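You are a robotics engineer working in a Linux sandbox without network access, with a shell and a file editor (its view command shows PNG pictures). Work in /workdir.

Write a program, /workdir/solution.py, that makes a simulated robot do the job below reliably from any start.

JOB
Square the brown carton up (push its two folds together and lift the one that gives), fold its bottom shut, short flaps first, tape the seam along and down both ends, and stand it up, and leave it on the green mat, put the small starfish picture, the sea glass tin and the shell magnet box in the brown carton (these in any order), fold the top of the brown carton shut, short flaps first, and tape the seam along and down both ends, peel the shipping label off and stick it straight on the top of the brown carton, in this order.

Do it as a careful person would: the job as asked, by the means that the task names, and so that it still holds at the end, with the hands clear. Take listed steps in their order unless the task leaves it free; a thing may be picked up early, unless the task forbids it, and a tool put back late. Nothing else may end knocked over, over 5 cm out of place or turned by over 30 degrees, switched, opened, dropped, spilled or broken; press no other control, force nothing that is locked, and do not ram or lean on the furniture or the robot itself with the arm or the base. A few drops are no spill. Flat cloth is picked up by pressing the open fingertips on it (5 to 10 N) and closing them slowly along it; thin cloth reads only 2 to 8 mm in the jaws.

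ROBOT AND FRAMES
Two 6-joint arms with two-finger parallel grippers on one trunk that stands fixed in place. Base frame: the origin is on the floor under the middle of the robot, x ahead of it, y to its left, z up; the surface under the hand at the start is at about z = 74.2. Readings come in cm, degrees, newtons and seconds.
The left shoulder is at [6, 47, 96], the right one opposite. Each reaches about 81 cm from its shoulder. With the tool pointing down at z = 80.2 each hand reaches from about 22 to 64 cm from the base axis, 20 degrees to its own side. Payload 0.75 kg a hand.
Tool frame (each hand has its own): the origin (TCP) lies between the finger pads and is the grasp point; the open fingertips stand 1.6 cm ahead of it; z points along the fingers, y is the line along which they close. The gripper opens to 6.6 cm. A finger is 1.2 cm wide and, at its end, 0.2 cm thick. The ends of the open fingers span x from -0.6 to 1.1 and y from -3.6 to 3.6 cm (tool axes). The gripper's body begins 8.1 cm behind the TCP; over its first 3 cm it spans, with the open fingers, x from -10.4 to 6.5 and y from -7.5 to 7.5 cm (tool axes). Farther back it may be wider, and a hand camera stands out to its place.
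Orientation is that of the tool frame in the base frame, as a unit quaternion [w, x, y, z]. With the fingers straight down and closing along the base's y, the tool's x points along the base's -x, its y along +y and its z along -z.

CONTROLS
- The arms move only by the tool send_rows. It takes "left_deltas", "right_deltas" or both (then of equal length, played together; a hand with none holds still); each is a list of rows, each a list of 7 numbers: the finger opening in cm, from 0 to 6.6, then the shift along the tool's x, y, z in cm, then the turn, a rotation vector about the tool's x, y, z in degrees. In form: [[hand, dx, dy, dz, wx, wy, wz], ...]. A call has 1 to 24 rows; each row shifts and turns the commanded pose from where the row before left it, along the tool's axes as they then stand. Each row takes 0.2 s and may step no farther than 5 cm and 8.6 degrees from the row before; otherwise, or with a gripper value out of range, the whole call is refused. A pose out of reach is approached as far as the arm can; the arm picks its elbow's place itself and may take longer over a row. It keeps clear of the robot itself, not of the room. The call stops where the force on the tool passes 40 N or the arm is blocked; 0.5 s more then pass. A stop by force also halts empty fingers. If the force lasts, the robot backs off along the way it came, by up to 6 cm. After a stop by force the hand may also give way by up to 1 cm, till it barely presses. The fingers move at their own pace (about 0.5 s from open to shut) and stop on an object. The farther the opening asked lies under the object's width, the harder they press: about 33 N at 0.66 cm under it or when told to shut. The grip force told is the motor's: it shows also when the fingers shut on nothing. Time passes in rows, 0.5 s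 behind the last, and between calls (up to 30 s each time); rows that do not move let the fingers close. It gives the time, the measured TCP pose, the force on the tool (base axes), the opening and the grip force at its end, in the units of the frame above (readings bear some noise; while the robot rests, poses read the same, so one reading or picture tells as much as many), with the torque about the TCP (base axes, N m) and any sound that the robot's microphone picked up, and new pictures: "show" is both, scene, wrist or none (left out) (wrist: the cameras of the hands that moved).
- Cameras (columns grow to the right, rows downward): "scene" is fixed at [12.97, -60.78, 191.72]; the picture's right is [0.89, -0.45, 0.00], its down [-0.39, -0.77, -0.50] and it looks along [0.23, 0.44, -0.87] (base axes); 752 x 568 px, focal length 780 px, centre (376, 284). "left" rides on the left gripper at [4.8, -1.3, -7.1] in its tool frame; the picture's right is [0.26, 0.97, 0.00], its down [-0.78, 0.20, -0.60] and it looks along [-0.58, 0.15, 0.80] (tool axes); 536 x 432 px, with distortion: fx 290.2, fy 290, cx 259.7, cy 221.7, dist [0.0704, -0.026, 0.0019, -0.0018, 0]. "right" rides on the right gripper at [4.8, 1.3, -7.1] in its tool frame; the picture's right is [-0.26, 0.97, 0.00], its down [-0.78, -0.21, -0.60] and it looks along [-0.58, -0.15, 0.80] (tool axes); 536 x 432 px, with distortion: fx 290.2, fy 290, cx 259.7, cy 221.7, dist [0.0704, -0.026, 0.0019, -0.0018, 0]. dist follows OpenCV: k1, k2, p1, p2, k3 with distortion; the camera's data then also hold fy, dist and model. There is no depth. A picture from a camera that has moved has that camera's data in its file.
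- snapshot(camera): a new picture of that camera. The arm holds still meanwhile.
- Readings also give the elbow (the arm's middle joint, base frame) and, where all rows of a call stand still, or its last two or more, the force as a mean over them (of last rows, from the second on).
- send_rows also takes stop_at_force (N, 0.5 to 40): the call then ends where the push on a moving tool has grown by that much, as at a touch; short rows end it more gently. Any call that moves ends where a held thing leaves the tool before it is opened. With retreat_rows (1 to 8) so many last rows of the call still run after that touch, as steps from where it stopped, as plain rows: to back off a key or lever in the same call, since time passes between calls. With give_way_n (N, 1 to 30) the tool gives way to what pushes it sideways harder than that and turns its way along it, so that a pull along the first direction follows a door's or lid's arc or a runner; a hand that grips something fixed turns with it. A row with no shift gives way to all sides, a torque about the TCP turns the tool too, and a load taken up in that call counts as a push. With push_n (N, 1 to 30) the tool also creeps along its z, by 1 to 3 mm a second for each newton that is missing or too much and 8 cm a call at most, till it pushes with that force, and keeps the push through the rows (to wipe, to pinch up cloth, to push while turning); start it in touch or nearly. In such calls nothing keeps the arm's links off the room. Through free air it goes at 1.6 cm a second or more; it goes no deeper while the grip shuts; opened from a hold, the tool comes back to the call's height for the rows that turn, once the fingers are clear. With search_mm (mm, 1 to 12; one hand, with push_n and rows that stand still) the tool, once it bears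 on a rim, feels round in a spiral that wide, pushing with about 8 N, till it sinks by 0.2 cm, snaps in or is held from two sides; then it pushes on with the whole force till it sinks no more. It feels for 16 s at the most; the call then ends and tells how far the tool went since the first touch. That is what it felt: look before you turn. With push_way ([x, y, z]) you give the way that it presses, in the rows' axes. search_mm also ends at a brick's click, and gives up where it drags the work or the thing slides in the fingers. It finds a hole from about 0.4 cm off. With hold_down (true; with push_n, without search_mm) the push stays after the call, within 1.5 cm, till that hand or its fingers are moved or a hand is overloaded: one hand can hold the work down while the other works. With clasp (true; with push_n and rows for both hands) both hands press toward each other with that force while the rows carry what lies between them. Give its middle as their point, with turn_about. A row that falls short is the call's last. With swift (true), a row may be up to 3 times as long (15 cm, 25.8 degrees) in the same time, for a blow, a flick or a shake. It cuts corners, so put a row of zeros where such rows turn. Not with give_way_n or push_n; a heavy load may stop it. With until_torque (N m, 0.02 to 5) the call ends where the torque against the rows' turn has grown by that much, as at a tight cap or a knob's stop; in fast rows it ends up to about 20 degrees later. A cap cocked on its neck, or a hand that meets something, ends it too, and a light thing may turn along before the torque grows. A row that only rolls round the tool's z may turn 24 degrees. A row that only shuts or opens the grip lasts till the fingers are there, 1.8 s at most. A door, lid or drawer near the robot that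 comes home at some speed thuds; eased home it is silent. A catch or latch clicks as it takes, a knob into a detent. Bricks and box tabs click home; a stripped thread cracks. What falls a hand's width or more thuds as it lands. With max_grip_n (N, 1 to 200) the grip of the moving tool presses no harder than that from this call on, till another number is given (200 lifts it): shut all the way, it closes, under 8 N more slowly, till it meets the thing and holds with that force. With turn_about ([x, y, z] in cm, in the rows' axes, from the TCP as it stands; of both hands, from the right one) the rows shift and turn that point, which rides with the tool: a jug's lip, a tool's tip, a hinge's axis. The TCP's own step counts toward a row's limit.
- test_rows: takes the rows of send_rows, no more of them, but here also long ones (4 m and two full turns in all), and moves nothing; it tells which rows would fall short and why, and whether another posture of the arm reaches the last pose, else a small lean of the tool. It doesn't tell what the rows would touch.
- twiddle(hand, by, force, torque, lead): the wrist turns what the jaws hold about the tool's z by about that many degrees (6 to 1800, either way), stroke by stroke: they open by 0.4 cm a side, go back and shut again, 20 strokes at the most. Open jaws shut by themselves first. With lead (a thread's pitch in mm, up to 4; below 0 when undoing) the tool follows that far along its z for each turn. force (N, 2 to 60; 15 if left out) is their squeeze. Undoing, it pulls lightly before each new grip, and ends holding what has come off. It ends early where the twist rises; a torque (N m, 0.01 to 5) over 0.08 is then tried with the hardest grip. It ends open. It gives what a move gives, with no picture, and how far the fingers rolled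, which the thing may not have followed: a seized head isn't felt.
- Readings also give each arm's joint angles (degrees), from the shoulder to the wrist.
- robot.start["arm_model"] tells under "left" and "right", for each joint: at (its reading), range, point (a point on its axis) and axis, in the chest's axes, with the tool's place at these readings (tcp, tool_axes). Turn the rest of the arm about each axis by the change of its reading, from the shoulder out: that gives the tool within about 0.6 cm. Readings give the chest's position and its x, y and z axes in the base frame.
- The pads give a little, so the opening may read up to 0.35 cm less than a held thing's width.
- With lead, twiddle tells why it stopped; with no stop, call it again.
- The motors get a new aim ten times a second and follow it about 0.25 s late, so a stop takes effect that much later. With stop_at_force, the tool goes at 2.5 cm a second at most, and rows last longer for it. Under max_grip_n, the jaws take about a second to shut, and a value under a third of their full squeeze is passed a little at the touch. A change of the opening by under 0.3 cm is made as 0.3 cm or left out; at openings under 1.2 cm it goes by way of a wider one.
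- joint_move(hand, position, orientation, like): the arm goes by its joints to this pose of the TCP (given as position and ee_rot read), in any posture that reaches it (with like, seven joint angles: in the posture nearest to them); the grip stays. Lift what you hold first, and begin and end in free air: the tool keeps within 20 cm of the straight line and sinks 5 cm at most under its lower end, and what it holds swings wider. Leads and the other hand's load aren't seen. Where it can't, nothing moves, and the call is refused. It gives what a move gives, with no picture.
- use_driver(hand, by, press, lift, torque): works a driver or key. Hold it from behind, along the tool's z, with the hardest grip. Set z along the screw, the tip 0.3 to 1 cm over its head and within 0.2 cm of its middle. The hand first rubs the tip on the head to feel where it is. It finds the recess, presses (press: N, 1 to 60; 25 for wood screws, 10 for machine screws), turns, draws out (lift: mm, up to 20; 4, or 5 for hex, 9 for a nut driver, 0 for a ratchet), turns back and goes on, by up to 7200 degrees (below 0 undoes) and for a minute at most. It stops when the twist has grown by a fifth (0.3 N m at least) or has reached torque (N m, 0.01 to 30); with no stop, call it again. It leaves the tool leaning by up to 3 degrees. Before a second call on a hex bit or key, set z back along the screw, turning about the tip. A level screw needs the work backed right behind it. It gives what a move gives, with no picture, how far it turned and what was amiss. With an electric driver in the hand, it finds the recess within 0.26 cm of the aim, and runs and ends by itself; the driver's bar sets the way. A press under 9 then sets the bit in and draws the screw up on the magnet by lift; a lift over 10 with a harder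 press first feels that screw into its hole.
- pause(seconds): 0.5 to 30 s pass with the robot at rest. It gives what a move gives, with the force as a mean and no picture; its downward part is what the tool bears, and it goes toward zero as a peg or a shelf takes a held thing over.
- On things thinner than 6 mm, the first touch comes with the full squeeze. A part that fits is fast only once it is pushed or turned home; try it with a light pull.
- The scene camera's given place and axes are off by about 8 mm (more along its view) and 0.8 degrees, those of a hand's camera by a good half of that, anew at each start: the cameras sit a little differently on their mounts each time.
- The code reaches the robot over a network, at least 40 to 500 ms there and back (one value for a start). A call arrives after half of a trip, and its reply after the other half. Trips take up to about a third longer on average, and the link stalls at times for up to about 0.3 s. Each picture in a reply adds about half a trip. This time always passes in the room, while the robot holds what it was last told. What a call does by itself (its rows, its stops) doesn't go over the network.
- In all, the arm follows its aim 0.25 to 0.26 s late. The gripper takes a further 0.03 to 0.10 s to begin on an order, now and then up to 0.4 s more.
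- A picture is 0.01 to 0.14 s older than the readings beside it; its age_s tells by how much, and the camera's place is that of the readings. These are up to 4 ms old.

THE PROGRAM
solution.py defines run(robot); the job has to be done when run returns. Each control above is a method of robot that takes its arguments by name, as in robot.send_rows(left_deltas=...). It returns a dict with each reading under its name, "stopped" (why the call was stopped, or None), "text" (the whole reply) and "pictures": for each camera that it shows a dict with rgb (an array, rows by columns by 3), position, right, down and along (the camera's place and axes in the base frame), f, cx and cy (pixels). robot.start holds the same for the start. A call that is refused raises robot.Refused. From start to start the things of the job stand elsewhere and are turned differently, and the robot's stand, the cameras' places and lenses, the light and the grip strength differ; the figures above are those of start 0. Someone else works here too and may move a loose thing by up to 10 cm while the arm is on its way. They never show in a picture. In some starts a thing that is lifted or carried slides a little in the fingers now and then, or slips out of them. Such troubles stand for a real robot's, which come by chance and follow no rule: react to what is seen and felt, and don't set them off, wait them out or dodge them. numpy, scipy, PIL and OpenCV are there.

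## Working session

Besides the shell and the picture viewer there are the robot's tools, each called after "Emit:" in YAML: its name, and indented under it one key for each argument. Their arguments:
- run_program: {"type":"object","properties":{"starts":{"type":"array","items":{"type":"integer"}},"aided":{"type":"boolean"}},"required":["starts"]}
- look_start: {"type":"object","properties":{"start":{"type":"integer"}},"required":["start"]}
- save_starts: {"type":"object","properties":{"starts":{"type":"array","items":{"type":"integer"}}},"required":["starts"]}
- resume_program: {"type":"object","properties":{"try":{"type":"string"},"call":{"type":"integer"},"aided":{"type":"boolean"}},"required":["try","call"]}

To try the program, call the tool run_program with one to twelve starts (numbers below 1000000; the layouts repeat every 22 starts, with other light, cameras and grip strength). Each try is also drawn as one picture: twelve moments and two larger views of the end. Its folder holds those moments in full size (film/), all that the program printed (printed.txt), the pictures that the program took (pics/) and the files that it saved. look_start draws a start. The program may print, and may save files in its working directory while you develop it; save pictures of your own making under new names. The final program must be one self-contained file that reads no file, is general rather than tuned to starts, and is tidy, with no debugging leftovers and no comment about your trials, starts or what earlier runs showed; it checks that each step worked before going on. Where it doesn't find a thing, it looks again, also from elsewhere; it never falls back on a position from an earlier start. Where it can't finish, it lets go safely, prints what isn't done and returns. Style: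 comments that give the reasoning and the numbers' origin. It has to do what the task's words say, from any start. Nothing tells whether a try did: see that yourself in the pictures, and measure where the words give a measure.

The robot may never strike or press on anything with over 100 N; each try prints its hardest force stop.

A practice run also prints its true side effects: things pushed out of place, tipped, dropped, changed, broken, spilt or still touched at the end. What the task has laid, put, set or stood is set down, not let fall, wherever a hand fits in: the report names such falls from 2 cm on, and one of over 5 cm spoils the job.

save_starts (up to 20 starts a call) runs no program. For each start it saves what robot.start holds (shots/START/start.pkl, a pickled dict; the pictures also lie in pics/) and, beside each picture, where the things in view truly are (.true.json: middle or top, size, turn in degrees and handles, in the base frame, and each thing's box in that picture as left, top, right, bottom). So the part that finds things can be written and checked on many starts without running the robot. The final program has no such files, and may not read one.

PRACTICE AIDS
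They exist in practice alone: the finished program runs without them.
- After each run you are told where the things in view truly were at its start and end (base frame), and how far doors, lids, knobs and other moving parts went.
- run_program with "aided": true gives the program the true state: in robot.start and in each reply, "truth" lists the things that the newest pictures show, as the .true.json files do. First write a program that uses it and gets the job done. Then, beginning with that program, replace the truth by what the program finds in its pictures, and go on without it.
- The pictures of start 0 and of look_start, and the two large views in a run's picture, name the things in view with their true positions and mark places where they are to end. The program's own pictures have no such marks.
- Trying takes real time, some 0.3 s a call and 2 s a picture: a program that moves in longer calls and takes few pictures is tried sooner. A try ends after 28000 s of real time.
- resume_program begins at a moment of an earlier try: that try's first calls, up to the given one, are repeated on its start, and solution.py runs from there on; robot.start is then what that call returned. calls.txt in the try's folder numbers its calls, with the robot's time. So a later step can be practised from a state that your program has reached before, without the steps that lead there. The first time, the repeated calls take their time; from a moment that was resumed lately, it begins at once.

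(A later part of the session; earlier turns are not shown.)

```bash
cd /workdir && rm -rf tmp/src_flip && cp -r src tmp/src_flip && rm -rf src && cp -r tmp/src_087 src && cat src/[a-z]_*.py | cmp - solution.py && echo same; sed -n 1,520p solution.py
```

```text
same
import contextlib
import functools

import cv2
import numpy as np
from scipy.spatial.transform import Rotation

# ----------------------------------------------------------------------------
# Geometry.  Lengths are in cm, angles in degrees, poses are 4 x 4 matrices.
# ----------------------------------------------------------------------------
X, Y, Z = np.eye(3)
SIGNS = np.array([(a, b, c) for a in (-1, 1) for b in (-1, 1) for c in (-1, 1)])
inv = np.linalg.inv
norm = np.linalg.norm


class Trouble(Exception):
    """A step did not work."""


class Shortfall(Trouble):
    """An arm did not get where it was sent."""


class Caught(Trouble):
    """The tape gun has been pushed out of its seat in the fingers."""


class Slipped(Trouble):
    """A hand has lost what it held."""


def vec(*a):
    return np.array(a, float)


def unit(v):
    return np.asarray(v, float) / norm(v)


def cos(deg):
    return np.cos(np.radians(deg))


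def sin(deg):
    return np.sin(np.radians(deg))


def wrap(deg, period=360):
    return (deg + period / 2) % period - period / 2


def heading(v):
    return np.degrees(np.arctan2(v[1], v[0]))


def rot(axis, deg):
    return rot_exp(unit(axis) * deg)


def rot_exp(w):
    return cv2.Rodrigues(np.radians(np.asarray(w, float)))[0]


def rot_log(R):
    return np.degrees(Rotation.from_matrix(R).as_rotvec())


def axes(z, x=None, y=None):
    """The rotation with this z axis and with x (or y) as near to the given one as can be."""
    z = unit(z)
    x = unit(np.cross(y, z)) if x is None else unit(x - z * (x @ z))
    return np.column_stack([x, np.cross(z, x), z])


def pose(p=(0, 0, 0), R=np.eye(3)):
    M = np.eye(4)
    M[:3, :3], M[:3, 3] = R, p
    return M


def place(M, p):
    return np.asarray(p, float) @ M[:3, :3].T + M[:3, 3]


def level_pose(x, y, turn, z=0.0):
    return pose((x, y, z), rot(Z, turn))


def block(M, half):
    return place(M, SIGNS * half)


def shifted(M, d):
    return pose(M[:3, 3] + d, M[:3, :3])


def blend(A, B, t):
    return pose(A[:3, 3] * (1 - t) + B[:3, 3] * t, A[:3, :3] @ rot_exp(rot_log(A[:3, :3].T @ B[:3, :3]) * t))


def steps_between(A, B, step, turn):
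    far, angle = norm(A[:3, 3] - B[:3, 3]), norm(rot_log(A[:3, :3].T @ B[:3, :3]))
    return int(max(1, np.ceil(far / step), np.ceil(angle / turn)))


def densify(paths, step, turn):
    """Fill in poses along paths of equal length, which stay in time with each other."""
    out = [[] for _ in paths]
    for i in range(len(paths[0]) - 1):
        n = max(steps_between(p[i], p[i + 1], step, turn) for p in paths)
        for o, p in zip(out, paths):
            o += [blend(p[i], p[i + 1], k / n) for k in range(1, n + 1)]
    return out


def solve(misses, start, scale, rounds=8):
    """Gauss-Newton: the numbers that make the misses least, where misses far over scale count little."""
    p = vec(*start)
    for _ in range(rounds):
        now = misses(p)
        slopes = np.array([(misses(p + d) - now) / 1e-5 for d in 1e-5 * np.eye(len(p))])
        weighted = slopes / (1 + (now / scale) ** 2)
        p = p - np.linalg.solve(weighted @ slopes.T + 1e-9 * np.eye(len(p)), weighted @ now)
    return p


# ----------------------------------------------------------------------------
# The arms: kinematics, collision model and a planner for moves in free air.
# Link lengths and ranges are those of robot.start["arm_model"].
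# ----------------------------------------------------------------------------
TABLE = 74.0
LINKS = (((0, 0, 0), Z), ((0, 0, 0), Y), ((6, 0, 30), Y), ((0, 0, 20), Z), ((0, 0, 10), Y), ((0, 0, 10.5), Z))
LOW, HIGH = vec(-175, -104, 2, -175, -105, -175), vec(175, 70, 178, 175, 126, 175)
SLACK = -2.5  # a path may pass a limit by so many degrees; the hand then stays up to 2 cm off it
SWEEP = vec(1, 1, 0.8, 0.35, 0.4, 0.25)  # about the cm that the hand sweeps for a degree of each joint
GIVE = vec(0.33, 0.2, 0.22, 0.6, 0.3, 2.5)  # degrees that each joint yields to a N m (lag against torque read)
TIP = vec(0.25, 0, 1.6)  # middle of the fingertips, tool frame
PLINTH = (pose((-10, 0, 70)), vec(26, 70, 14))  # the robot's own platform
RESTS = [vec(-60, -15, 125, 0, 55, 0), vec(-90, 20, 100, 0, 45, 0), vec(-125, 20, 100, 0, 45, 0)]  # beside the table


def tip_at(p, R):
    return pose(p - R @ TIP, R)


def pointing(toward, tilt, x):
    """Tool axes with the fingers tipped from straight down toward a level direction, and the camera's side at x."""
    return axes(toward * sin(tilt) - Z * cos(tilt), x=x)


class Arm:
    def __init__(self, name):
        self.name = name
        self.side = 1 if name == "left" else -1
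        self.shoulder = vec(6, 47 * self.side, 96)
        self.signs = vec(-1, 1, 1, -1, 1, -1) if name == "left" else np.ones(6)
        self.camera = pose((4.8, -1.26 * self.side, -7.14),
                           axes((-0.577, 0.153 * self.side, 0.802), x=vec(0.256 * self.side, 0.967, 0)))
        self.adjust(np.zeros(16))
        self.q = self.q_read = self.read = self.motors = self.told = self.sent = self.force = None
        self.width = self.grip = 6.6
        self.rest = RESTS[0]
        self.lean, self.trim = np.zeros(6), np.zeros(6)  # see command()
        self.push = np.zeros(3)  # force to exert, base axes
        self.carry()

    def carry(self, least=-1.0, balls=(), weight=0.0, balance=TIP, point=TIP):
        """Say what the hand holds (tool frame): the opening under which it is lost, its shape as balls
        (x, y, z, radius), its weight and where that acts, and the point that works on other things.
        """
        self.least, self.load = least, np.reshape(balls, (-1, 4))
        self.weight, self.balance, self.point = weight, balance, point

    def adjust(self, errors):
        """Take on the calibration: what the joints' zeros, the shoulder and the camera's seat are off by."""
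        self.zero = errors[:6]
        self.base = pose(self.shoulder + errors[6:9], rot_exp((*errors[9:11], 0)))
        self.mount = pose(R=rot_exp((*errors[14:], 0))) @ self.camera @ pose(errors[11:14])

    def take_reading(self, reply):
        w, x, y, z = reply[self.name + "_ee_rot"]
        self.told = pose(reply[self.name + "_position"], Rotation.from_quat([x, y, z, w]).as_matrix())
        self.motors = np.delete(np.array(reply[self.name + "_joint angles"], float), 2)  # the third never turns
        self.q_read = self.motors + self.zero
        self.read = self.fk(self.q_read)
        self.force = np.array(reply[self.name + "_wrist_force"], float)
        self.width = reply[self.name + "_gripper_width"]

    @property
    def aim(self):
        return self.fk(self.q)

    @property
    def parked(self):
        return np.abs(self.q - self.rest).max() <= 5

    def frames(self, Q):
        """Origins and axes of the six joints and of the tool, for each row of joint angles."""
        A = np.radians(np.atleast_2d(Q) * self.signs)
        p, R, out = np.tile(self.base[:3, 3], (len(A), 1)), np.tile(self.base[:3, :3], (len(A), 1, 1)), []
        for k, (offset, axis) in enumerate(LINKS):
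            p = p + R @ vec(*offset)
            R = R @ Rotation.from_rotvec(A[:, k:k + 1] * axis).as_matrix()
            out.append((p, R))
        return out + [(p + 9.5 * R[:, :, 2], R)]

    def fk(self, q):
        p, R = self.frames(q)[-1]
        return pose(p[0], R[0])

    def ik(self, M):
        """Both elbow-up solutions (wrist flipped or not), and the reach that is left over."""
        M = inv(self.base) @ M
        w = M[:3, 3] - 20 * M[:3, 2]
        upper, fore, kink = np.hypot(6, 30), 30.0, heading((30, 6))
        d = np.clip(norm(w), 5, upper + fore - 1e-3)
        waist = heading(w)
        bend = np.degrees(np.arccos((d * d - upper ** 2 - fore ** 2) / (2 * upper * fore)))
        lift = np.degrees(np.arccos((d * d + upper ** 2 - fore ** 2) / (2 * upper * d)))
        shoulder, elbow = heading((w[2], norm(w[:2]))) - lift - kink, bend + kink
        W = (rot(Z, waist) @ rot(Y, shoulder + elbow)).T @ M[:3, :3]
        a, b, c = heading(W[:2, 2]), np.degrees(np.arccos(np.clip(W[2, 2], -1, 1))), heading((-W[2, 0], W[2, 1]))
        wrists = ((a, b, c), (wrap(a + 180), -b, wrap(c + 180)))
        return [vec(waist, shoulder, elbow, *t) * self.signs for t in wrists], upper + fore - norm(w)

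    def lag(self):
        """How far the working point is short of its aim."""
        return place(self.aim, self.point) - place(self.read, self.point)

    def reaching(self, point):
        """The easiest pose with the fingertips at a point: tipped away from the shoulder, short of a straight wrist."""
        away = (point - self.shoulder) * (1, 1, 0)
        return tip_at(point, pointing(unit(away), np.interp(norm(away), (32, 54), (3, 25)), -away))

    def follow(self, q, path):
        """Joint angles along the path, from q on, and their least margin to a limit in degrees."""
        Q, margin = [], np.inf
        for M in path:
            options, spare = self.ik(M)
            q = min((q + wrap(s - q) for s in options), key=lambda s: np.abs(s - q).sum())
            margin = min(margin, (q - self.zero - LOW).min(), (HIGH - q + self.zero).min(), 5 * spare)
            Q.append(q)
        return np.clip(Q, LOW + self.zero + 1, HIGH + self.zero - 1), margin

    def leads_into(self, path):
        """Whether the hand is at the start of a path, in a posture that keeps all of it in range."""
        near = steps_between(self.aim, path[0], 3, 12) == 1
        return near and self.follow(self.q, densify([[self.aim] + path], 1, 3)[0])[1] >= SLACK

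    def posture(self, path):
        """Joint angles along a path in the wrist posture that keeps all of it in range, and their margin."""
        dense = [path[0]] + densify([path], 3, 6)[0]
        options = [self.follow(q, dense) for q in self.ik(path[0])[0]]
        return max(options, key=lambda o: 100 * min(o[1], 8) - np.abs((o[0][0] - self.q) * SWEEP).sum())

    def room(self, path, boxes):
        """The least room in cm to obstacles, joint limits and a straight wrist; the fingers may touch the table."""
        Q, margin = self.posture(path)
        return min(margin / 4, np.abs(Q[:, 4]).min() / 7, self.clearance(Q, boxes, fingers=False).min())

    def roomiest(self, paths, boxes, enough):
        """The first path that has room enough, or else the one with the most."""
        rooms = []
        for path in paths:
            rooms.append(self.room(path, boxes))
            if rooms[-1] >= enough:
                break
        return paths[int(np.argmax(rooms))]

    def command(self, q):
        """The pose to send so that the joints come to rest at q.

        Each joint stays behind its command by its friction, on the side that it last moved to, and
        the shoulder also sags with the arm's weight.  The figures are a fit to the joint readings
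        after free moves; uncorrected they come to 2 cm at full reach.  trim holds the remainder.
        """
        self.lean = np.clip(self.lean + (q - self.q) / 0.2, -1, 1)
        self.q = q
        f = self.frames(q)
        out = [(f[k][0][0] - self.shoulder) @ f[0][1][0, :, 0] for k in (2, 4, 6)]
        weight = vec(0.091, 0.1, 0.042) @ out  # N m at the shoulder, from elbow, wrist and tool
        friction = vec(0.12, 0.52 + 0.055 * weight, 0.36, 0.18, 0.2, 0.2)
        sag = vec(0, 0.145 * weight - 0.45, 0.1, 0, 0, 0)
        at = f[6][0][0] + np.array([self.point, self.balance]) @ f[6][1][0].T
        forces = np.array([self.push, self.weight * Z])
        torque = [(R[0] @ axis) @ np.cross(at - p[0], forces).sum(0) / 100 for (p, R), (_, axis) in zip(f, LINKS)]
        motors = q - self.zero + self.lean * friction - sag + self.trim + GIVE * self.signs * torque
        return pose(self.shoulder) @ inv(self.base) @ self.fk(motors)

    def balls(self, Q):
        """Centres and radii of balls that cover fingers, gripper, cameras, load and links."""
        w = self.grip / 2
        hand = [(x, s * (w + y), z, r) for s in (-1, 1)
                for x, y, z, r in ((0.25, 0.2, 1, 0.7), (0, 0.7, -1.5, 1.2), (0, 1.3, -5, 2))]
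        hand += [(0, y, -10.3, 2.6) for y in (-5, 0, 5)]
        hand += [(-7.6, 0, -10.6, 3.2), (-4, 0, -12, 2.5), (4.8, 0, -8.8, 2.4), (0, 0, -14.5, 3.6), (0, 0, -20, 4)]
        hand = np.vstack([hand, self.load])
        f = self.frames(Q)
        centres, radii = [f[6][0][:, None] + np.einsum("nij,kj->nki", f[6][1], hand[:, :3])], list(hand[:, 3])
        for a, b, shares, r in ((2, 4, (0, 0.2, 0.4, 0.6, 0.8), 4), (1, 2, (0.4, 0.7), 5)):
            centres.append(np.stack([f[a][0] * (1 - t) + f[b][0] * t for t in shares], 1))
            radii += [r] * len(shares)
        return np.concatenate(centres, 1), np.array(radii)

    def shape(self, q=None):
        """Corners of convex parts that cover the arm, at q or as it stands: the two fingers first."""
        f = [pose(p[0], R[0]) for p, R in self.frames(self.q_read if q is None else q)]
        fingers = [np.vstack([block(f[6] @ pose((0.25, s * (self.width / 2 + 0.15), 1.5)), (1.0, 0.4, 0.3)),
                              block(f[6] @ pose((0, s * (self.width / 2 + 1.5), -6)), (2.8, 2.0, 0.1))])
                   for s in (-1, 1)]
        hand = [block(f[6] @ pose((x, 0, z)), half) for x, z, half in
                ((0, -9.5, (3.5, 8, 3.5)), (-2, -11.5, (9.5, 3.5, 4)), (0, -18, (4, 4.5, 6)))]
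        return fingers + hand + [np.vstack([block(f[a], 4.5), block(f[b], 5.5)]) for a, b in ((4, 2), (2, 1))]

    def clearance(self, Q, boxes, other=None, fingers=True):
        """Free space round the arm for each row of joint angles; boxes are (pose, half sizes)."""
        P, r = self.balls(Q)
        free = (P[..., 2] - TABLE - r)[:, 0 if fingers else 6:].min(1)
        base = (pose(self.shoulder - Z * 6), vec(9, 9, 10))
        for M, half in [PLINTH, base] + boxes:
            e = np.abs((P - M[:3, 3]) @ M[:3, :3]) - half
            gaps = norm(np.maximum(e, 0), axis=-1) + np.minimum(e.max(-1), 0) - r
            free = np.minimum(free, gaps[:, :-2 if M is base[0] else None].min(1))  # the upper arm sits on the base
        # From about 0.15 N m on, a load swivels between the fingers: that counts as an obstacle too.
        twist = np.cross(self.balance, self.frames(Q)[-1][1][:, 2])[:, 1] * self.weight
        free = np.minimum(free, 15 - np.abs(twist))
        if other:
            C, s = other.balls(other.q_read)
            free = np.minimum(free, (norm(P[:, :, None] - C[0], axis=-1) - r[:, None] - s).min((1, 2)) - 1.5)
        return free


def joint_line(corners, step):
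    out = [corners[0][None]]
    for a, b in zip(corners, corners[1:]):
        out.append(np.linspace(a, b, int(np.abs((b - a) * SWEEP).sum() / step) + 2)[1:])
    return np.vstack(out)


def plan(start, goal, clearance, margin=3.0):
    """Corners of a short joint path that keeps the margin, except close to its two ends."""
    ends, rng = clearance(np.array([start, goal])), np.random.default_rng(0)

    def keeps_clear(Q):
        allowed = [c - 0.3 + 0.12 * np.abs((Q - q) * SWEEP).sum(1) for c, q in zip(ends, (start, goal))]
        return clearance(Q) >= np.minimum(margin, np.minimum(*allowed))

    for spread in (0, 6, 12, 24, 48):  # up to two corners, ever farther from the straight line and mostly above it
        aside = rng.normal(size=(150 if spread else 1, 6)) / np.sqrt(SWEEP) - (0, 1, 0, 0, 0, 0)
        vias = np.clip(np.linspace(start, goal, len(aside)) + spread * aside, LOW + 8, HIGH - 8)
        nodes = np.vstack([start, goal, vias[keeps_clear(vias)]])
        is_free = functools.cache(lambda a, b: keeps_clear(joint_line(nodes[[a, b]], 3)).all())
        lengths = norm((nodes[:, None] - nodes) * SWEEP, axis=-1)
        lengths += 3 * (lengths > 0)  # what a corner costs
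        for index in np.argsort(lengths[0][:, None] + lengths + lengths[1], axis=None):
            a, b = divmod(int(index), len(nodes))
            if is_free(0, a) and is_free(b, 1) and is_free(a, b):
                return list(nodes[list(dict.fromkeys((0, a, b, 1)))])
    raise Trouble("no free way for the arm")


class Mover:
    """Moves both arms to poses in the base frame."""

    def __init__(self, robot):
        self.robot = robot
        self.left, self.right = self.arms = Arm("left"), Arm("right")
        self.heard = ""  # the sounds since a step last cleared this
        self.take(robot.start)
        for arm in self.arms:
            arm.q = arm.q_read

    def take(self, reply):
        self.reply = reply
        self.heard += "".join(line for line in reply.get("text", "").splitlines() if line.startswith("heard"))
        for arm in self.arms:
            arm.take_reading(reply)

    def other(self, arm):
        return self.left if arm is self.right else self.right

    def obstacles(self):
        return []

    def jump(self, arm, q):
        """Go straight to joint angles, by the joints.  False if the robot refuses that."""
        sent = arm.command(q)
        x, y, z, w = Rotation.from_matrix(sent[:3, :3]).as_quat().tolist()
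        try:
            self.take(self.robot.joint_move(hand=arm.name, position=sent[:3, 3].tolist(), orientation=[w, x, y, z],
                                            like=np.insert(q - arm.zero, 2, 0).tolist()))
        except self.robot.Refused:
            return False
        arm.sent = sent
        return True

    def anchor(self, arm):
        """Rows are relative, so the commanded pose has to be known: a joint move in place sets it."""
        arm.trim, arm.sent = np.zeros(6), arm.told
        self.jump(arm, arm.q_read)

    def play(self, tracks, push=None, **options):
        """Play joint paths of equal length, {arm: rows of joint angles}; push ramps to {arm: force}."""
        arms, done, count = list(tracks), 0, len(next(iter(tracks.values())))
        ramps = {arm: np.linspace(arm.push, force, count + 1)[1:] for arm, force in (push or {}).items()}
        while done < count:
            rows, index = {arm: [] for arm in arms}, []
            for k in range(done, count):
                if len(index) > 21:  # a call takes 24 rows, and a step may have to be split in three
                    break
                for arm, ramp in ramps.items():
                    arm.push = ramp[k]
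                split = densify([[arm.sent, arm.command(tracks[arm][k])] for arm in arms], 4.9, 8.4)
                for arm, poses in zip(arms, split):
                    for M in poses:
                        D, arm.sent = inv(arm.sent) @ M, M
                        rows[arm].append([float(arm.grip), *D[:3, 3].tolist(), *rot_log(D[:3, :3]).tolist()])
                index += [k] * len(split[0])
            self.take(self.robot.send_rows(**{arm.name + "_deltas": rows[arm] for arm in arms}, **options))
            done, stopped = index[-1] + 1, self.reply["stopped"]
            if stopped:  # that makes the measured pose the commanded one, also for a hand that was holding still
                for arm in self.arms:
                    arm.q, arm.sent = arm.q_read if arm in arms else arm.q, arm.told
                holding = {arm: arm.push for arm in self.arms if arm not in arms and arm.push.any()}
                if holding and "held thing left" in stopped:
                    self.press(holding)
            for arm in arms:
                if arm.width < arm.least:
                    arm.carry()
                    arm.push = 0 * Z
                    raise Slipped("the %s hand lost its hold" % arm.name)
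            if stopped:
                if "held thing left" not in stopped:
                    raise (Shortfall if "blocked" in stopped else Trouble)("the arm was stopped: " + stopped)
                # That stop also comes when card slides out from between open fingers, which does no harm.
                done = int(np.argmin(sum(np.abs((tracks[arm][:done] - arm.q) * SWEEP).sum(1) for arm in arms))) + 1
                done = min(max(done, index[0] + 1), count - 1) if index[0] < count - 1 else count
            elif "out of reach" in self.reply["text"]:
                goals = {arm: tracks[arm][done - 1] for arm in arms}
                for arm in arms:
                    self.anchor(arm)
                if any(steps_between(arm.read, arm.fk(q), 3, 12) > 1 or np.abs(arm.q - q).max() > 45
                       for arm, q in goals.items()):
                    raise Shortfall("a pose was out of reach")
                for arm, q in goals.items():
                    arm.q = q

    def go(self, paths, step=2.0, turn=6.0, **options):
        """Straight moves through {arm: pose or list of poses}; step and turn are those of one row."""
        lists = [[arm.aim] + (p if isinstance(p, list) else [p]) for arm, p in paths.items()]
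        tracks = {}
        for arm, path in zip(paths, densify(lists, step, turn)):
            tracks[arm], margin = arm.follow(arm.q, path)
            if margin < SLACK:
                raise Trouble("the path is out of the %s arm's range" % arm.name)
        self.play(tracks, **options)

    def nudge(self, arm, d, step=1.0):
        self.go({arm: shifted(arm.aim, d)}, step)

    def settle(self, *arms, within=0.2):
        """In free air: take out what the readings show to be left of the lag."""
        for _ in range(3):
            off = [arm for arm in arms if norm(arm.read[:3, 3] - arm.aim[:3, 3]) > within]
            if not off:
                break
            for arm in off:
                miss = arm.q - arm.q_read
                arm.trim = np.clip(arm.trim + miss, -3, 3)
                arm.lean = np.clip(arm.lean + miss / 0.4, -1, 1)
            self.play({arm: [arm.q] * 2 for arm in off})

    def press(self, forces, rows=5, **options):
        self.play({arm: np.array([arm.q] * rows) for arm in forces}, forces, **options)

    def feel(self, arm, way, reach):
        """Step along a way till the hand falls behind, and leave the aim at the touch.  False if nothing is there.

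        The forces read are mostly friction; 5 mm of lag are about 2 N.
        """
        first, lags = arm.aim, []
        for gone in np.arange(0.8, reach, 0.35):
            self.go({arm: shifted(first, way * gone)}, 0.2)
            lags.append(arm.lag() @ way)
            if lags[-1] > min(lags[-4:]) + 0.5:
                arm.q = arm.follow(arm.q, [shifted(first, way * (gone - lags[-1] + min(lags[-4:])))])[0][0]
                return True
        return False

    def creep(self, arm, goal):
        """Go to a pose in short steps, each worth about 10 N if it meets something.  False if it does."""
        way = unit(goal[:3, 3] - arm.aim[:3, 3])
        for M in densify([[arm.aim, goal]], 0.6, 3)[0]:
            self.go({arm: M})
            if arm.lag() @ way > 0.7:
                arm.q = arm.q_read
                return False
        return True

    def let_up(self, *arms):
        """End a push before the hands move on, or they would drag what they pressed."""
        self.go({arm: shifted(arm.aim, -0.8 * unit(arm.push)) for arm in arms}, 0.3, push={arm: 0 * Z for arm in arms})

    def set_grip(self, width, *arms, **options):
        for arm in arms:
            arm.grip = width
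        self.play({arm: np.array([arm.q] * 3) for arm in arms}, **options)

    def travel(self, arm, goal, then=(), grip=None):
        """Go round all obstacles to joint angles, or to a pose in a posture that suits the poses to come."""
        if goal.ndim == 2:
            (goal, *_), margin = arm.posture([goal] + list(then))
            if margin < SLACK:
                raise Trouble("the path is out of the %s arm's range" % arm.name)
        arm.grip, arm.trim, boxes = arm.grip if grip is None else grip, arm.trim / 2, self.obstacles()
        for last_try in (False, False, True):
            corners = plan(arm.q, goal, lambda Q: arm.clearance(Q, boxes, self.other(arm)))
            try:
                return self.trace(arm, corners)
```

```bash
cd /workdir && sed -n 520,1050p solution.py
```

```text
                return self.trace(arm, corners)
            except Shortfall:
                if last_try:
                    raise

    def trace(self, arm, corners):
        """Follow straight lines between joint angles."""
        rows, step = [], 2 if arm.weight > 2 else 3.5  # far out, the shoulder cannot lift a load fast
        for leg in zip(corners, corners[1:]):
            Q = joint_line(leg, 0.6)
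            p, R = arm.frames(Q)[-1]
            straight, last = np.nonzero(np.abs(Q[:, 4]) < 12)[0], 0
            for k in range(1, len(Q)):
                if len(straight) and k == straight[0] + 1:  # rows cannot steer a wrist that is nearly straight
                    self.play({arm: rows + [Q[k - 1]]})
                    rows, last = [], straight[-1] if self.jump(arm, Q[straight[-1]]) else k - 1
                if k > last and (k == len(Q) - 1 or np.trace(R[last].T @ R[k + 1]) < 1 + 2 * cos(7.3)
                                 or norm(p[k + 1] - p[last]) > step or np.abs(Q[k + 1] - Q[last]).max() > 9):
                    rows, last = rows + [Q[k]], k
        self.play({arm: rows or [corners[-1]]})

    def approach(self, paths, grip):
        """Bring the hands to the first poses of {arm: path}."""
        for arm, path in paths.items():
            self.travel(arm, path[0], path[1:], grip)
        self.settle(*paths)

    def park(self, *arms):
        for arm in arms:
            if not arm.parked:
                self.travel(arm, arm.rest)


# ----------------------------------------------------------------------------
# Pictures: colour maps, and the fit of a painted model to them.
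# ----------------------------------------------------------------------------
TABLE_TOP = np.array([(x, y, TABLE) for x in (23, 59) for y in (-58, 58)])  # the part that is in plain view
USUAL_RATIOS = np.array([(-0.04, -0.03), (0.18, -0.32), (-0.42, -0.18)])  # of table, carton and mat: see tones()


def ramp(value, low, high):
    return np.clip((value - low) / (high - low), 0, 1)


def tones(log):
    """Log colour as brightness, at half weight because shadows change it, and two ratios that they do not."""
    return log.mean(-1) / 2, log[..., 0] - log[..., 1], log[..., 2] - log[..., 1]


class View:
    """A picture, straightened to that of a pinhole camera, and the camera's pose."""

    def __init__(self, picture, cast=(0, 0)):
        f = picture["f"]
        self.K = np.array([[f, 0, picture["cx"]], [0, picture.get("fy", f), picture["cy"]], [0, 0, 1]])
        self.rgb = cv2.undistort(np.ascontiguousarray(picture["rgb"]), self.K, vec(*picture.get("dist", [0] * 5)))
        self.pose = pose(picture["position"], axes(picture["along"], x=vec(*picture["right"])))
        self.clear = cv2.erode(np.float32(self.rgb.max(2) > 0), np.ones((7, 7)), borderValue=0)
        log = np.log(cv2.GaussianBlur(self.rgb.astype(np.float32), (0, 0), 0.7) + 8)
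        self.shade, self.redness, self.blueness = _, red, blue = tones(log - np.float32((cast[0], 0, cast[1])))
        self.card = ramp(red - blue, 0.2, 0.4)  # carton 0.5, tape 1.0, table and paper under 0.2
        self.paper = 1 - self.card
        self.orange = ramp(red - blue, 0.7, 0.9)
        self.blue = ramp(blue - red, 0.3, 0.5) * ramp(blue, 0.1, 0.18)  # the gun's hub and handle
        green = ramp(-red - blue, 0.2, 0.45) * ramp(-blue, 0.02, 0.07)
        self.green = cv2.morphologyEx(green, cv2.MORPH_CLOSE, np.ones((5, 5)))  # across the mat's grid lines
        self.mat = np.maximum(self.green, self.card / 2)  # under the carton there may or may not be mat

    def cast(self):
        """The camera's colour cast: by how much the two ratios are off, on what is lit but not dazzling."""
        usable = (self.paint([(TABLE_TOP, 1)]) > 0) & (self.shade > 2.15) & (self.rgb.max(2) < 250)
        off = np.dstack([self.redness, self.blueness])[usable][:, None] - USUAL_RATIOS
        return np.median(off[np.arange(len(off)), norm(off, axis=2).argmin(1)], 0) if len(off) > 2000 else (0, 0)

    def hide(self, shapes):
        """Leave out what these parts of the robot may cover, except where it has a thing's colour."""
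        coloured = np.maximum.reduce([self.card, self.green, self.blue]) > 0.5
        self.clear *= (self.paint([(corners, 1) for corners in shapes]) == 0) | coloured

    def pixels(self, points):
        c = place(inv(self.pose), points) @ self.K.T
        return c[..., :2] / np.maximum(c[..., 2:], 0.1)

    def sample(self, image, points, border=cv2.BORDER_CONSTANT):
        uv = self.pixels(points).astype(np.float32).reshape(-1, points.shape[-2], 2)
        out = cv2.remap(image, uv[..., 0], uv[..., 1], cv2.INTER_LINEAR, borderMode=border)
        return out.reshape(points.shape[:-1] + image.shape[2:])

    def outline(self, corners):
        """The convex outline in pixels of a set of corners, without what lies behind the camera."""
        depth = (corners - self.pose[:3, 3]) @ self.pose[:3, 2] - 3
        if depth.min() < 0:
            i, k = np.nonzero((depth[:, None] > 0) & (depth < 0))
            cuts = corners[i] + (corners[k] - corners[i]) * (depth[i] / (depth[i] - depth[k]))[:, None]
            corners = np.vstack([corners[depth > 0], cuts])
        return cv2.convexHull(self.pixels(corners).astype(np.float32))[:, 0] if len(corners) else np.zeros((1, 2))

    def paint(self, parts, corner=(0, 0), size=None, scale=1.0):
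        """The number of the last of the parts, (corners, number), that covers each pixel of a window."""
        image = np.zeros(size or self.clear.shape, np.uint8)
        for corners, number in parts:
            points = (self.outline(corners) + 0.5 - corner) * scale - 0.5
            cv2.fillPoly(image, [np.round(points * 16).astype(np.int32)], number, shift=4)
        return image

    def search(self, kind, centre, reach, turns, cell, hidden=False):
        """Correlate a thing's pattern with the picture seen from above: the best (x, y, turn) and its score."""
        image, (pattern, corner) = np.dstack([getattr(self, name) for name in kind.maps]), kind.pattern(cell)
        shown = (self.clear > 0) & np.logical_not(hidden)
        bare = shown & (self.card < 0.5) & (self.paint([(TABLE_TOP, 1)]) > 0)
        table = np.median(image[bare if bare.sum() > 2000 else shown], 0)
        image = np.where(shown[..., None], image, table).astype(np.float32)
        if kind.maps[0] == "shade":  # shadows, and the dark beyond the table's edge, would outweigh a pale thing
            image[..., 0] = np.maximum(image[..., 0], table[0] + pattern[..., 0].min() - 0.1)
        spare, best = int(reach / cell), (None, -np.inf)
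        xs, ys = (corner[k] + cell * np.arange(-spare, pattern.shape[1 - k] + spare) for k in (0, 1))
        spots = np.stack(np.meshgrid(xs, ys, [kind.level]), -1)[:, :, 0]
        for turn in turns:
            M = level_pose(*centre[:2], turn)
            seen = cv2.GaussianBlur(self.sample(image, place(M, spots), cv2.BORDER_REPLICATE), (0, 0), 0.2 / cell)
            gain = cv2.matchTemplate(seen, pattern, cv2.TM_CCOEFF) / ((pattern - pattern.mean((0, 1))) ** 2).sum()
            likeness = cv2.matchTemplate(seen, pattern, cv2.TM_CCOEFF_NORMED) ** 2 + 1e-6
            score = 2 * gain * likeness / (likeness + gain ** 2)  # 1 only for the same pattern at the same contrast
            row, column = np.unravel_index(score.argmax(), score.shape)
            if score.max() > best[1]:
                best = vec(*place(M, cell * vec(column - spare, row - spare, 0))[:2], turn), score.max()
        return best

    def find(self, kind, centre, reach, hidden):
        """The likeliest pose of a thing within reach of centre, and its score: 0 if it is not fully in the picture."""
        rough, _ = self.search(kind, centre, reach, kind.turns, 0.4, hidden)
        fine, score = self.search(kind, rough, 1.2, rough[2] + np.arange(-7, 7.1, 1), 0.1, hidden)
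        corners = np.vstack([corners for corners, _ in kind.at(level_pose(*fine))])
        return level_pose(*fine), score * (self.sample(self.clear, corners[None]).mean() > 0.7)

    def match(self, maps, parts_of, start, spread, levels=(8, 4, 2, 1)):
        """Fit the numbers of a model, known to about spread, so that its parts 1, 2... cover maps 1, 2...

        Gauss-Newton on blurred pictures, from coarse to fine.  Returns the numbers and the share of
        the model's visible area that agrees with the picture.
        """
        p, spread, shape = vec(*start), vec(*spread), np.array(self.clear.shape[::-1])

        def corners(p):
            return np.clip(self.pixels(np.vstack([c for c, _ in parts_of(p)])), -shape, 2 * shape)

        for level in levels:
            at = corners(p)
            low = np.clip(at.min(0) - 5 * level - 3, 0, shape - 8).astype(int)
            size = np.maximum((np.minimum(at.max(0) + 5 * level + 3, shape) - low) // level, 1).astype(int)
            window = np.s_[low[1]:low[1] + size[1] * level, low[0]:low[0] + size[0] * level]

            def shrink(image):
                return cv2.GaussianBlur(cv2.resize(image, tuple(size), interpolation=cv2.INTER_AREA), (0, 0), 1)

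            def painted(p):
                image = self.paint(parts_of(p), low, (3 * size[1], 3 * size[0]), 3 / level)
                return np.array([shrink(np.float32(image == k + 1)) for k in range(len(maps))])

            care = shrink(self.clear[window])
            seen = np.array([shrink((m * self.clear)[window]) for m in maps]) / np.maximum(care, 0.05)
            nudges = [d / 100 for d in np.diag(spread)]
            nudges = [d * min(100, level / max(norm(corners(p + d) - at, axis=1).mean(), 1e-6)) / 2 for d in nudges]
            for _ in range(8):
                model = painted(p)
                slopes = np.array([((painted(p + d) - painted(p - d)) * care).ravel() / (2 * d.sum()) for d in nudges])
                weight = 0.5 * level ** 2  # at full size this trusts each 15 px of outline to 0.7 px
                step = np.linalg.solve(weight * slopes @ slopes.T + np.diag(spread ** -2),
                                       weight * slopes @ ((seen - model) * care).ravel() + (start - p) / spread ** 2)
                p = p + step
                if (np.abs(step) < 0.2 * np.sum(nudges, 0)).all():
                    break
        self.misfit = float((np.abs(seen - model) * care).sum() * level ** 2)
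        return p, float((np.minimum(seen, model) * care).sum() / max((model * care).sum(), 20))


# ----------------------------------------------------------------------------
# The things of the job, as measured in pictures of them.
# ----------------------------------------------------------------------------
MAT = 74.2  # height of the mat's top
HALF_LONG, HALF_SHORT, HALF_WALL, FLAP, CARD = 11.0, 7.5, 4.8, 7.45, 0.35


def slab(xs, ys, zs):
    return np.array([(x, y, z) for x in xs for y in ys for z in np.atleast_1d(zs)], float)


def drum(x, y, radius, zs):
    return np.array([(x + radius * cos(a), y + radius * sin(a), z)
                     for a in range(0, 360, 15) for z in np.atleast_1d(zs)])


def box(xs, ys, top, M=np.eye(4)):
    """An obstacle that stands on the table: its pose and half sizes."""
    low, high = vec(xs[0], ys[0], TABLE), vec(xs[1], ys[1], top)
    return M @ pose((low + high) / 2), (high - low) / 2


class Kind:
    """A thing's looks: convex parts, each with the values that it has in the named maps of a View.

    Its frame lies on the floor, so z is the height that a part has while the thing is on the table.
    Without maps the values are colours, for a light in which the table in the thing's shadow reads 136.
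    """

    def __init__(self, name, level, parts, boxes=(), maps=None, turns=range(0, 360, 10)):
        self.name, self.level, self.parts, self.boxes, self.turns = name, level, parts, boxes, turns
        self.maps = maps or ("shade", "redness", "blueness")
        self.values = [v if maps else tones(np.log(vec(*v) / 136)) for _, v in parts]

    def at(self, M):
        return [(place(M, corners), int(np.argmax(v)) + 1) for corners, v in self.parts]

    def pattern(self, cell):
        """The thing from above with a rim of table round it, and the place of the first pixel."""
        corners = np.vstack([c[:, :2] for c, _ in self.parts])
        low, size = corners.min(0) - 0.8, np.round((np.ptp(corners, axis=0) + 1.6) / cell).astype(int) + 1
        image = np.zeros((4 * size[1], 4 * size[0], len(self.maps)), np.float32)
        for (c, _), value in zip(self.parts, self.values):
            outline = cv2.convexHull(np.float32((c[:, :2] - low) / cell * 4 + 1.5))
            cv2.fillPoly(image, [np.round(outline * 16).astype(np.int32)], [float(v) for v in value], shift=4)
        return cv2.GaussianBlur(cv2.resize(image, tuple(size), interpolation=cv2.INTER_AREA), (0, 0), 0.2 / cell), low


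WHITE = (205, 200, 198)
GREEN_MAT = Kind("green mat", MAT, [(slab((-15, 15), (-22, 22), MAT), [1])], maps=["mat"], turns=range(-30, 31, 3))
FLAT_CARTON = Kind("carton", 75, [(slab((-18.7, 18.7), (-12.3, 12.3), 75), [1])],
                   maps=["card"], turns=range(-180, 0, 3))
TIN = Kind("sea glass tin", 77.6, [(drum(0, 0, 2.7, 77.6), WHITE), (drum(0, 0, 2.4, 77.6), (95, 160, 170))],
           [box((-2.7, 2.7), (-2.7, 2.7), 77.6)], turns=[0])
MAGNETS = Kind("shell magnet box", 77.2,
               [(slab((-4, 4), (-2.5, 2.5), 77.2), WHITE), (slab((-4, 4), (-2.5, -1), 77.2), (135, 165, 171)),
                (slab((-3.3, 3.3), (0.5, 1.3), 77.2), (150, 148, 148))], [box((-4, 4), (-2.5, 2.5), 77.2)])
PICTURE = Kind("starfish picture", 76.6,  # sky, sea, surf, sand, the starfish and a piece of glass
               [(slab((-5, 5), ys, 76.6), colour) for ys, colour in (((1.2, 2.6), (185, 198, 205)), (
                   (-0.7, 1.2), (140, 178, 190)), ((-1.8, -0.7), WHITE), ((-2.6, -1.8), (220, 200, 170)))]
               + [(place(level_pose(2.3, 0.1, a), slab((0, 2), (-0.5, 0.5), 76.6)), (205, 175, 140))
                  for a in range(10, 360, 72)]
               + [(drum(-2.8, -0.7, 0.9, 76.6), (135, 188, 165))],
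               [box((-5, 5), (-2.6, 2.6), 77.2)])
# x runs from the handle to the roll; the roll's axis is upright while the gun lies on the table.
GUN = Kind("tape gun", 79, [(slab((-15.35, -2.2), (-2.7, -0.7), (75.8, 77.9)), (1, 0)),
                            (drum(3.9, 0.8, 5.4, (74.6, 79.4)), (0, 1)), (drum(3.9, 0.8, 3.7, 79.6), (1, 0))],
           [box((-15.5, 0), (-3, -0.4), 78.2), box((6, 15.5), (-6.5, 2), 80)]
           + [box((-5.4, 5.4), (-2.7, 2.7), 80, level_pose(3.9, 0.8, a)) for a in (0, 60, 120)],
           maps=["blue", "orange"])
# The label on its feeder; its end with the bar code stands free from x = -5.7 to -2.2.
LABEL = Kind("shipping label", 81.5,
             [(slab((-2.2, 8), (-5.7, 5.7), 81.5), (65, 65, 78)), (slab((-5.7, 5.7), (-3.8, 3.8), 81.5), WHITE),
              (slab((-4.4, -2.3), (-2.9, 2.9), 81.5), (135, 133, 131)),
              (slab((-0.8, 0.3), (-3.1, 3.1), 81.5), (190, 150, 145))],
             [box((-2.4, 8.6), (-6, 6), 81.6), box((-5.7, 0), (-3.8, 3.8), 81.6)])
ITEMS = (PICTURE, MAGNETS, TIN)


class Carton:
    """The carton's state.  Its frame has x along the long walls and z toward the flaps that are worked on.

    It lies on a long wall (flat at skew 2, square at 90), or stands on its top flaps, or on its bottom.
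    flaps are the angles of the short (-x, +x) and the long flaps (-y, +y): 0 is straight, 90 is shut.
    """

    def __init__(self, stance, x, y, turn, skew=90, flaps=(0, 0, 0, 0)):
        self.stance, self.x, self.y, self.turn, self.skew, self.flaps = stance, x, y, turn, skew, tuple(flaps)

    def but(self, **changes):
        return Carton(**{**vars(self), **changes})

    def changed(self, p):
        """With x, y, turn, skew and perhaps the flaps changed by these amounts."""
        flaps = np.add(self.flaps, p[4:]) if len(p) > 4 else self.flaps
        return Carton(self.stance, self.x + p[0], self.y + p[1], self.turn + p[2], self.skew + p[3], flaps)

    def off(self, other):
        """How far it is from another place, in cm; 4 degrees of turn move its ends by about 1 cm."""
        return max(norm((self.x - other.x, self.y - other.y)), abs(self.turn - other.turn) / 4)

    def squared(self, skew):
        """Opened to this skew while its lower wall stays where it is."""
        return self.changed((*self.frame[:2, 0] * HALF_SHORT * (cos(skew) - cos(self.skew)), 0, skew - self.skew))

    @property
    def frame(self):
        if self.stance == "lying":
            return level_pose(self.x, self.y, self.turn, MAT + CARD + HALF_SHORT * sin(self.skew)) @ pose(R=rot(X, 90))
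        foot = FLAP + 0.15 if self.stance == "on flaps" else CARD / 2
        return level_pose(self.x, self.y, self.turn, MAT + foot + HALF_WALL)

    @property
    def rim(self):
        return self.frame @ pose(Z * HALF_WALL)

    @property
    def top(self):
        """On the shut flaps."""
        return self.frame @ pose(Z * (HALF_WALL + CARD / 2))

    def parts(self):
        across, frame, parts = vec(cos(self.skew), sin(self.skew), 0), self.frame, []
        sides = [(s * HALF_LONG * X, across * HALF_SHORT, s * np.cross(across, Z)) for s in (-1, 1)]
        sides += [(s * HALF_SHORT * across, X * HALF_LONG, s * Y) for s in (-1, 1)]
        for (middle, along, out), angle in zip(sides, self.flaps):
            spans = [(middle - Z * HALF_WALL, Z * 2 * HALF_WALL, out)]
            spans += [(middle + Z * HALF_WALL, (Z * cos(angle) - out * sin(angle)) * FLAP,
                       out * cos(angle) + Z * sin(angle))]
            spans += [(middle - Z * HALF_WALL, -out * FLAP, -Z) if self.stance == "on bottom" else
                      (middle - Z * HALF_WALL, -Z * FLAP, out)]
            for foot, span, face in spans:
                corners = foot + out * CARD / 2 + (SIGNS + (0, 1, 0)) @ np.array([along, span / 2, face * CARD / 2])
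                parts.append((place(frame, corners), 2))
        return parts

    def bounds(self):
        corners = place(inv(self.frame), np.vstack([c for c, _ in self.parts()]))
        low, high = corners.min(0), corners.max(0)
        return self.frame @ pose((low + high) / 2), (high - low) / 2

    def boxes(self):
        """The carton as obstacles; flaps that are spread count by themselves, as a hand may go under them."""
        boxes = [self.but(flaps=np.maximum(self.flaps, 0)).bounds()]
        for angle, (corners, _) in zip(self.flaps, self.parts()[1::3]):
            edges = (corners[[4, 2, 1]] - corners[0]).T / 2
            if angle < -10:
                boxes.append((pose(corners.mean(0), edges / norm(edges, axis=0)), norm(edges, axis=0)))
        return boxes


# ----------------------------------------------------------------------------
# Calibration.  The hands lie degrees off their readings because the joints'
# zeros are off.  The mat's 2 cm grid shows where a hand's camera truly is, so a
# few pictures of it give those errors, and with them the hands' places to 1 mm.
# ----------------------------------------------------------------------------
ARM_DOUBT = vec(1, 0.5, 0.5, 2.5, 1.8, 2.5, 0.6, 0.3, 0.25, 0.3, 0.3, 0.35, 0.35, 0.7, 0.4, 0.4)  # for Arm.adjust
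MAT_DOUBT = vec(2, 2, 1)


def read_grid(view, mat, carton):
    """Rays to the grid's lines, the axis across each line and its place on that axis; None if unclear."""
    shade = cv2.GaussianBlur(np.log(view.rgb[..., 0].astype(np.float32) + 8), (0, 0), 0.8)
    green = cv2.morphologyEx(np.float32(view.green > 0.5), cv2.MORPH_CLOSE, np.ones((9, 9)))
    slope = cv2.Sobel(shade, -1, 1, 0) + 1j * cv2.Sobel(shade, -1, 0, 1)
    real, imaginary, total = (cv2.GaussianBlur(np.float32(a), (0, 0), 2)
                              for a in ((slope ** 2).real, (slope ** 2).imag, abs(slope) ** 2))
    pale = cv2.morphologyEx(shade, cv2.MORPH_TOPHAT, np.ones((7, 7))) > 0.2
    on_line = pale & (np.hypot(real, imaginary) > 0.8 * total)
    row, column = np.nonzero(on_line & (cv2.erode(green, np.ones((7, 7))) > 0))
    if len(row) < 500:
        return None
    some = np.linspace(0, len(row) - 1, 1500).astype(int)
    row, column, each = row[some], column[some], np.arange(len(some))
    angle = np.arctan2(imaginary[row, column], real[row, column]) / 2
    rays = np.column_stack([column, row, np.ones(len(row))]) @ inv(view.K).T
    normals = np.cross(rays, np.column_stack([-np.sin(angle), np.cos(angle), 0 * angle]))
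    normals /= norm(normals, axis=1)[:, None]

    # The lines' directions give the camera's turn, their spacing its height and their phase its place in a cell.
    top = shifted(mat, MAT * Z)
    guess = inv(top) @ view.pose
    R = guess[:3, :3]
    for scale in (0.1, 0.03):
        across = 1 - np.abs(normals @ R.T)[:, :2].argmin(1)
        R = rot_exp(solve(lambda w: (normals @ (rot_exp(w) @ R).T)[each, 1 - across], np.zeros(3), scale)) @ R
    down = rays @ R.T
    offsets, heights = down[each, across] / -down[:, 2], guess[2, 3] + np.arange(-2.5, 2.5, 0.04)
    waves = np.array([[np.exp(1j * np.pi * h * offsets[across == k]).sum() for k in (0, 1)] for h in heights])
    best = np.abs(waves).sum(1).argmax()
    first = vec(*(guess[:2, 3] + wrap(-np.angle(waves[best]) / np.pi - guess[:2, 3], 2)), heights[best], 0, 0, 0)

    def camera(p):
        return pose(p[:3], rot_exp(p[3:]) @ R)

    def misses(p):
        at, pixel = on_grid(camera(p), rays, across)
        return wrap(at, 2) / pixel

    fit = solve(misses, first, 1.5, 15)
    good = np.abs(misses(fit)) < 2.5
    if good.mean() < 0.8 or min((across[good] == k).sum() for k in (0, 1)) < 150:
        return None

    # Which cell it is, the edges of mat and carton tell.
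    parts, wrong = GREEN_MAT.at(mat) + carton.parts(), {}
    for cell in [(dx, dy, 0) for dx in range(-6, 7, 2) for dy in range(-6, 7, 2)]:
        view.pose = top @ pose(cell) @ camera(fit)
        model = view.paint(parts)
        wrong[cell] = ((((model == 1) != (green > 0)) | (model == 2) & (view.card < 0.5)) * view.clear).sum()
    cell, second = sorted(wrong, key=wrong.get)[:2]
    if wrong[second] < wrong[cell] + 1200:
        return None
    at, _ = on_grid(pose(cell) @ camera(fit), rays, across)
    return rays[good][::4], across[good][::4], 2 * np.round(at[good][::4] / 2)


def on_grid(camera, rays, across):
    """Where rays meet the mat, on the given axes, and the size of a pixel there."""
    down = rays @ camera[:3, :3].T
    far = -camera[2, 3] / down[:, 2]
    return camera[across, 3] + far * down[np.arange(len(rays)), across], far / 290


def calibrate(arms, sightings, mat):
    """Adjust the arms to sightings, (arm, motors, *read_grid()); returns the mat's pose and those that fit."""
    def apply(p):
        for arm, errors in zip(arms, p[3:].reshape(2, -1)):
            arm.adjust(errors * ARM_DOUBT)
        x, y, turn = p[:3] * MAT_DOUBT
        return mat @ level_pose(x, y, turn)

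    def misses(p, sightings):
        to_mat, out = inv(shifted(apply(p), MAT * Z)), []
        for arm, motors, rays, across, lines in sightings:
            at, pixel = on_grid(to_mat @ arm.fk(motors + arm.zero) @ arm.mount, rays, across)
            out.append((at - lines) / pixel)
        return out

    def fit(sightings):
        # A picture's pixels share their errors, so each counts as uncertain by 4 px.
        p = solve(lambda p: np.concatenate([*misses(p, sightings), 4 * p]) / 4, np.zeros(35), 5, 5)
        return p @ p + 10 * max(np.abs(m).mean() for m in misses(p, sightings)) ** 2, p, sightings

    # A sound sighting adds under 10 to the fit's strain, one whose cell is miscounted 30 or more.
    strain, p, sightings = fit(sightings)
    while len(sightings) > 1:
        eased = min((fit(sightings[:k] + sightings[k + 1:]) for k in range(len(sightings))), key=lambda f: f[0])
        if eased[0] > strain - 15:
            break
        strain, p, sightings = eased
    return apply(p), sightings


# ----------------------------------------------------------------------------
# Looking: where the mat, the carton and the loose things are.
# ----------------------------------------------------------------------------
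# What the arms keep off without looking: all that lies low on the table, and the leaflet,
# a tent 27 cm high whose front leans back by 20 degrees, from 4 cm or more behind the mat.
LOW_THINGS = (pose((55, 0, TABLE)), vec(38, 70, 6))
LEAFLET = (pose((61.5, -11, TABLE), rot(Y, 20)) @ pose((12, 0, 14)), vec(12, 31, 14))
SURE = 0.62  # a thing's score: shadows and other things come to 0.56, the thing itself mostly to over 0.7
GRID = slab(range(-14, 15, 2), range(-20, 21, 2), MAT)


class Sight(Mover):
    def __init__(self, robot):
        super().__init__(robot)
        self.scene = self.scene_as_told = View(robot.start["pictures"]["scene"]).pose
        self.casts = {name: View(picture).cast() for name, picture in robot.start["pictures"].items()}
        self.mat = self.carton = None
        self.places = {}  # {kind: pose} of what lies on the table
        self.sightings = []  # of the mat's grid
        self.rng = np.random.default_rng(0)
        self.clutter = False  # scene pixels that have the carton's colour but are not the carton

    def things(self, but=None):
        leaflet = shifted(LEAFLET[0], X * (0 if self.mat is None else max(0, self.mat[0, 3] - 42.5))), LEAFLET[1]
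        return [leaflet] + [(M @ B, half) for kind, M in self.places.items() if kind is not but
                            for B, half in kind.boxes]

    def obstacles(self):
        return [LOW_THINGS] + self.things() + (self.carton.boxes() if self.carton else [])

    def look(self, arm=None):
        """A picture from a hand's camera, or else from the scene camera."""
        name = arm.name if arm else "scene"
        self.take(self.robot.pause(seconds=0.5))
        view = View(self.robot.snapshot(camera=name)["pictures"][name], self.casts[name])
        if arm:
            view.pose = arm.read @ arm.mount
            view.hide(arm.shape()[:2] + self.other(arm).shape())
        else:
            view.pose = self.scene
            view.hide(self.left.shape() + self.right.shape())
            view.clear *= np.logical_not(self.clutter & (view.card > 0.2))
        return view

    def rests(self, arm):
        """An arm's resting postures; those that hide over 30 % of the work from the scene camera come last."""
        view, work = View(self.robot.start["pictures"]["scene"]), slab(range(24, 63, 2), range(-30, 31, 2), TABLE)

        def hidden(q):
            return view.sample(view.paint([(corners, 1) for corners in arm.shape(q)]), work[None]).mean()

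        return sorted(RESTS, key=lambda q: max(hidden(q), 0.3))

    def find_mat(self):
        """The mat and the flat carton, as the scene camera tells them before it is calibrated."""
        for choice in range(len(RESTS)):
            for arm in self.arms:
                arm.rest = self.rests(arm)[choice]
                self.park(arm)
            view = self.look()
            mat, _ = view.search(GREEN_MAT, (45, 0), 25, GREEN_MAT.turns, 0.5)
            flat, _ = view.search(FLAT_CARTON, mat, 18, FLAT_CARTON.turns, 0.5)

            def parts(p):
                return GREEN_MAT.at(level_pose(*p[:3])) + Carton("lying", *p[3:], skew=2).parts()

            fit, agreement = view.match([view.green, view.card], parts, (*mat, *flat), (2, 2, 4) * 2)
            if agreement > 0.8:
                self.mat, self.carton = level_pose(*fit[:3]), Carton("lying", *fit[3:], skew=2)
                carton = cv2.dilate(view.paint(self.carton.parts()), np.ones((13, 13))) > 0
                self.clutter = cv2.dilate(np.uint8((view.card > 0.2) & ~carton), np.ones((3, 3))) > 0
                return
        raise Trouble("the mat with the flat carton was not found")

    def grid_views(self, arm):
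        """Joint angles from which the hand's camera sees much of the grid, each unlike those before."""
        rng, boxes, (M, half), views = self.rng, self.obstacles(), self.carton.bounds(), []
        spots = place(self.mat, GRID)
        spots = spots[(np.abs(place(inv(M), spots)) > half + 0.5).any(1)]
        for _ in range(1500):
            way = rot_exp((*rng.normal(size=2) * 22, 0)) @ -Z
            R = axes(way, x=rng.normal(size=3)) @ rot(X, -12)  # the fingers hide the lower part of the picture
            camera = pose(rng.choice(spots) - way * rng.uniform(22, 32), R)
            Q, margin = arm.follow(arm.ik(camera @ inv(arm.mount))[0][rng.integers(2)], [camera @ inv(arm.mount)])
            if margin > 8 and way[2] < -0.75 and arm.clearance(Q, boxes, self.other(arm))[0] > 3:
                x, y, z = place(inv(camera), spots).T
                rays = spots + np.linspace(0, 1, 25)[:, None, None] * (camera[:3, 3] - spots)
                hidden = (np.abs(place(inv(M), rays)) < half).all(2).any(0)
                views.append((Q[0], ((abs(x) < 0.8 * z) & (abs(y + 0.3 * z) < 0.4 * z) & ~hidden).sum()))
        taken = [motors + arm.zero for a, motors, *_ in self.sightings if a is arm]
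        for _ in range(min(10, len(views))):
            q, _ = max(views, key=lambda v: v[1] * min([norm(v[0] - t) for t in taken] + [130]))
            taken.append(q)
            yield q

    def calibrate_arms(self, wanted):
        """Take pictures of the grid till each hand has about so many that agree."""
        def missing(arm):
            return wanted - sum(sighting[0] is arm for sighting in self.sightings)

        for _ in range(3):
```

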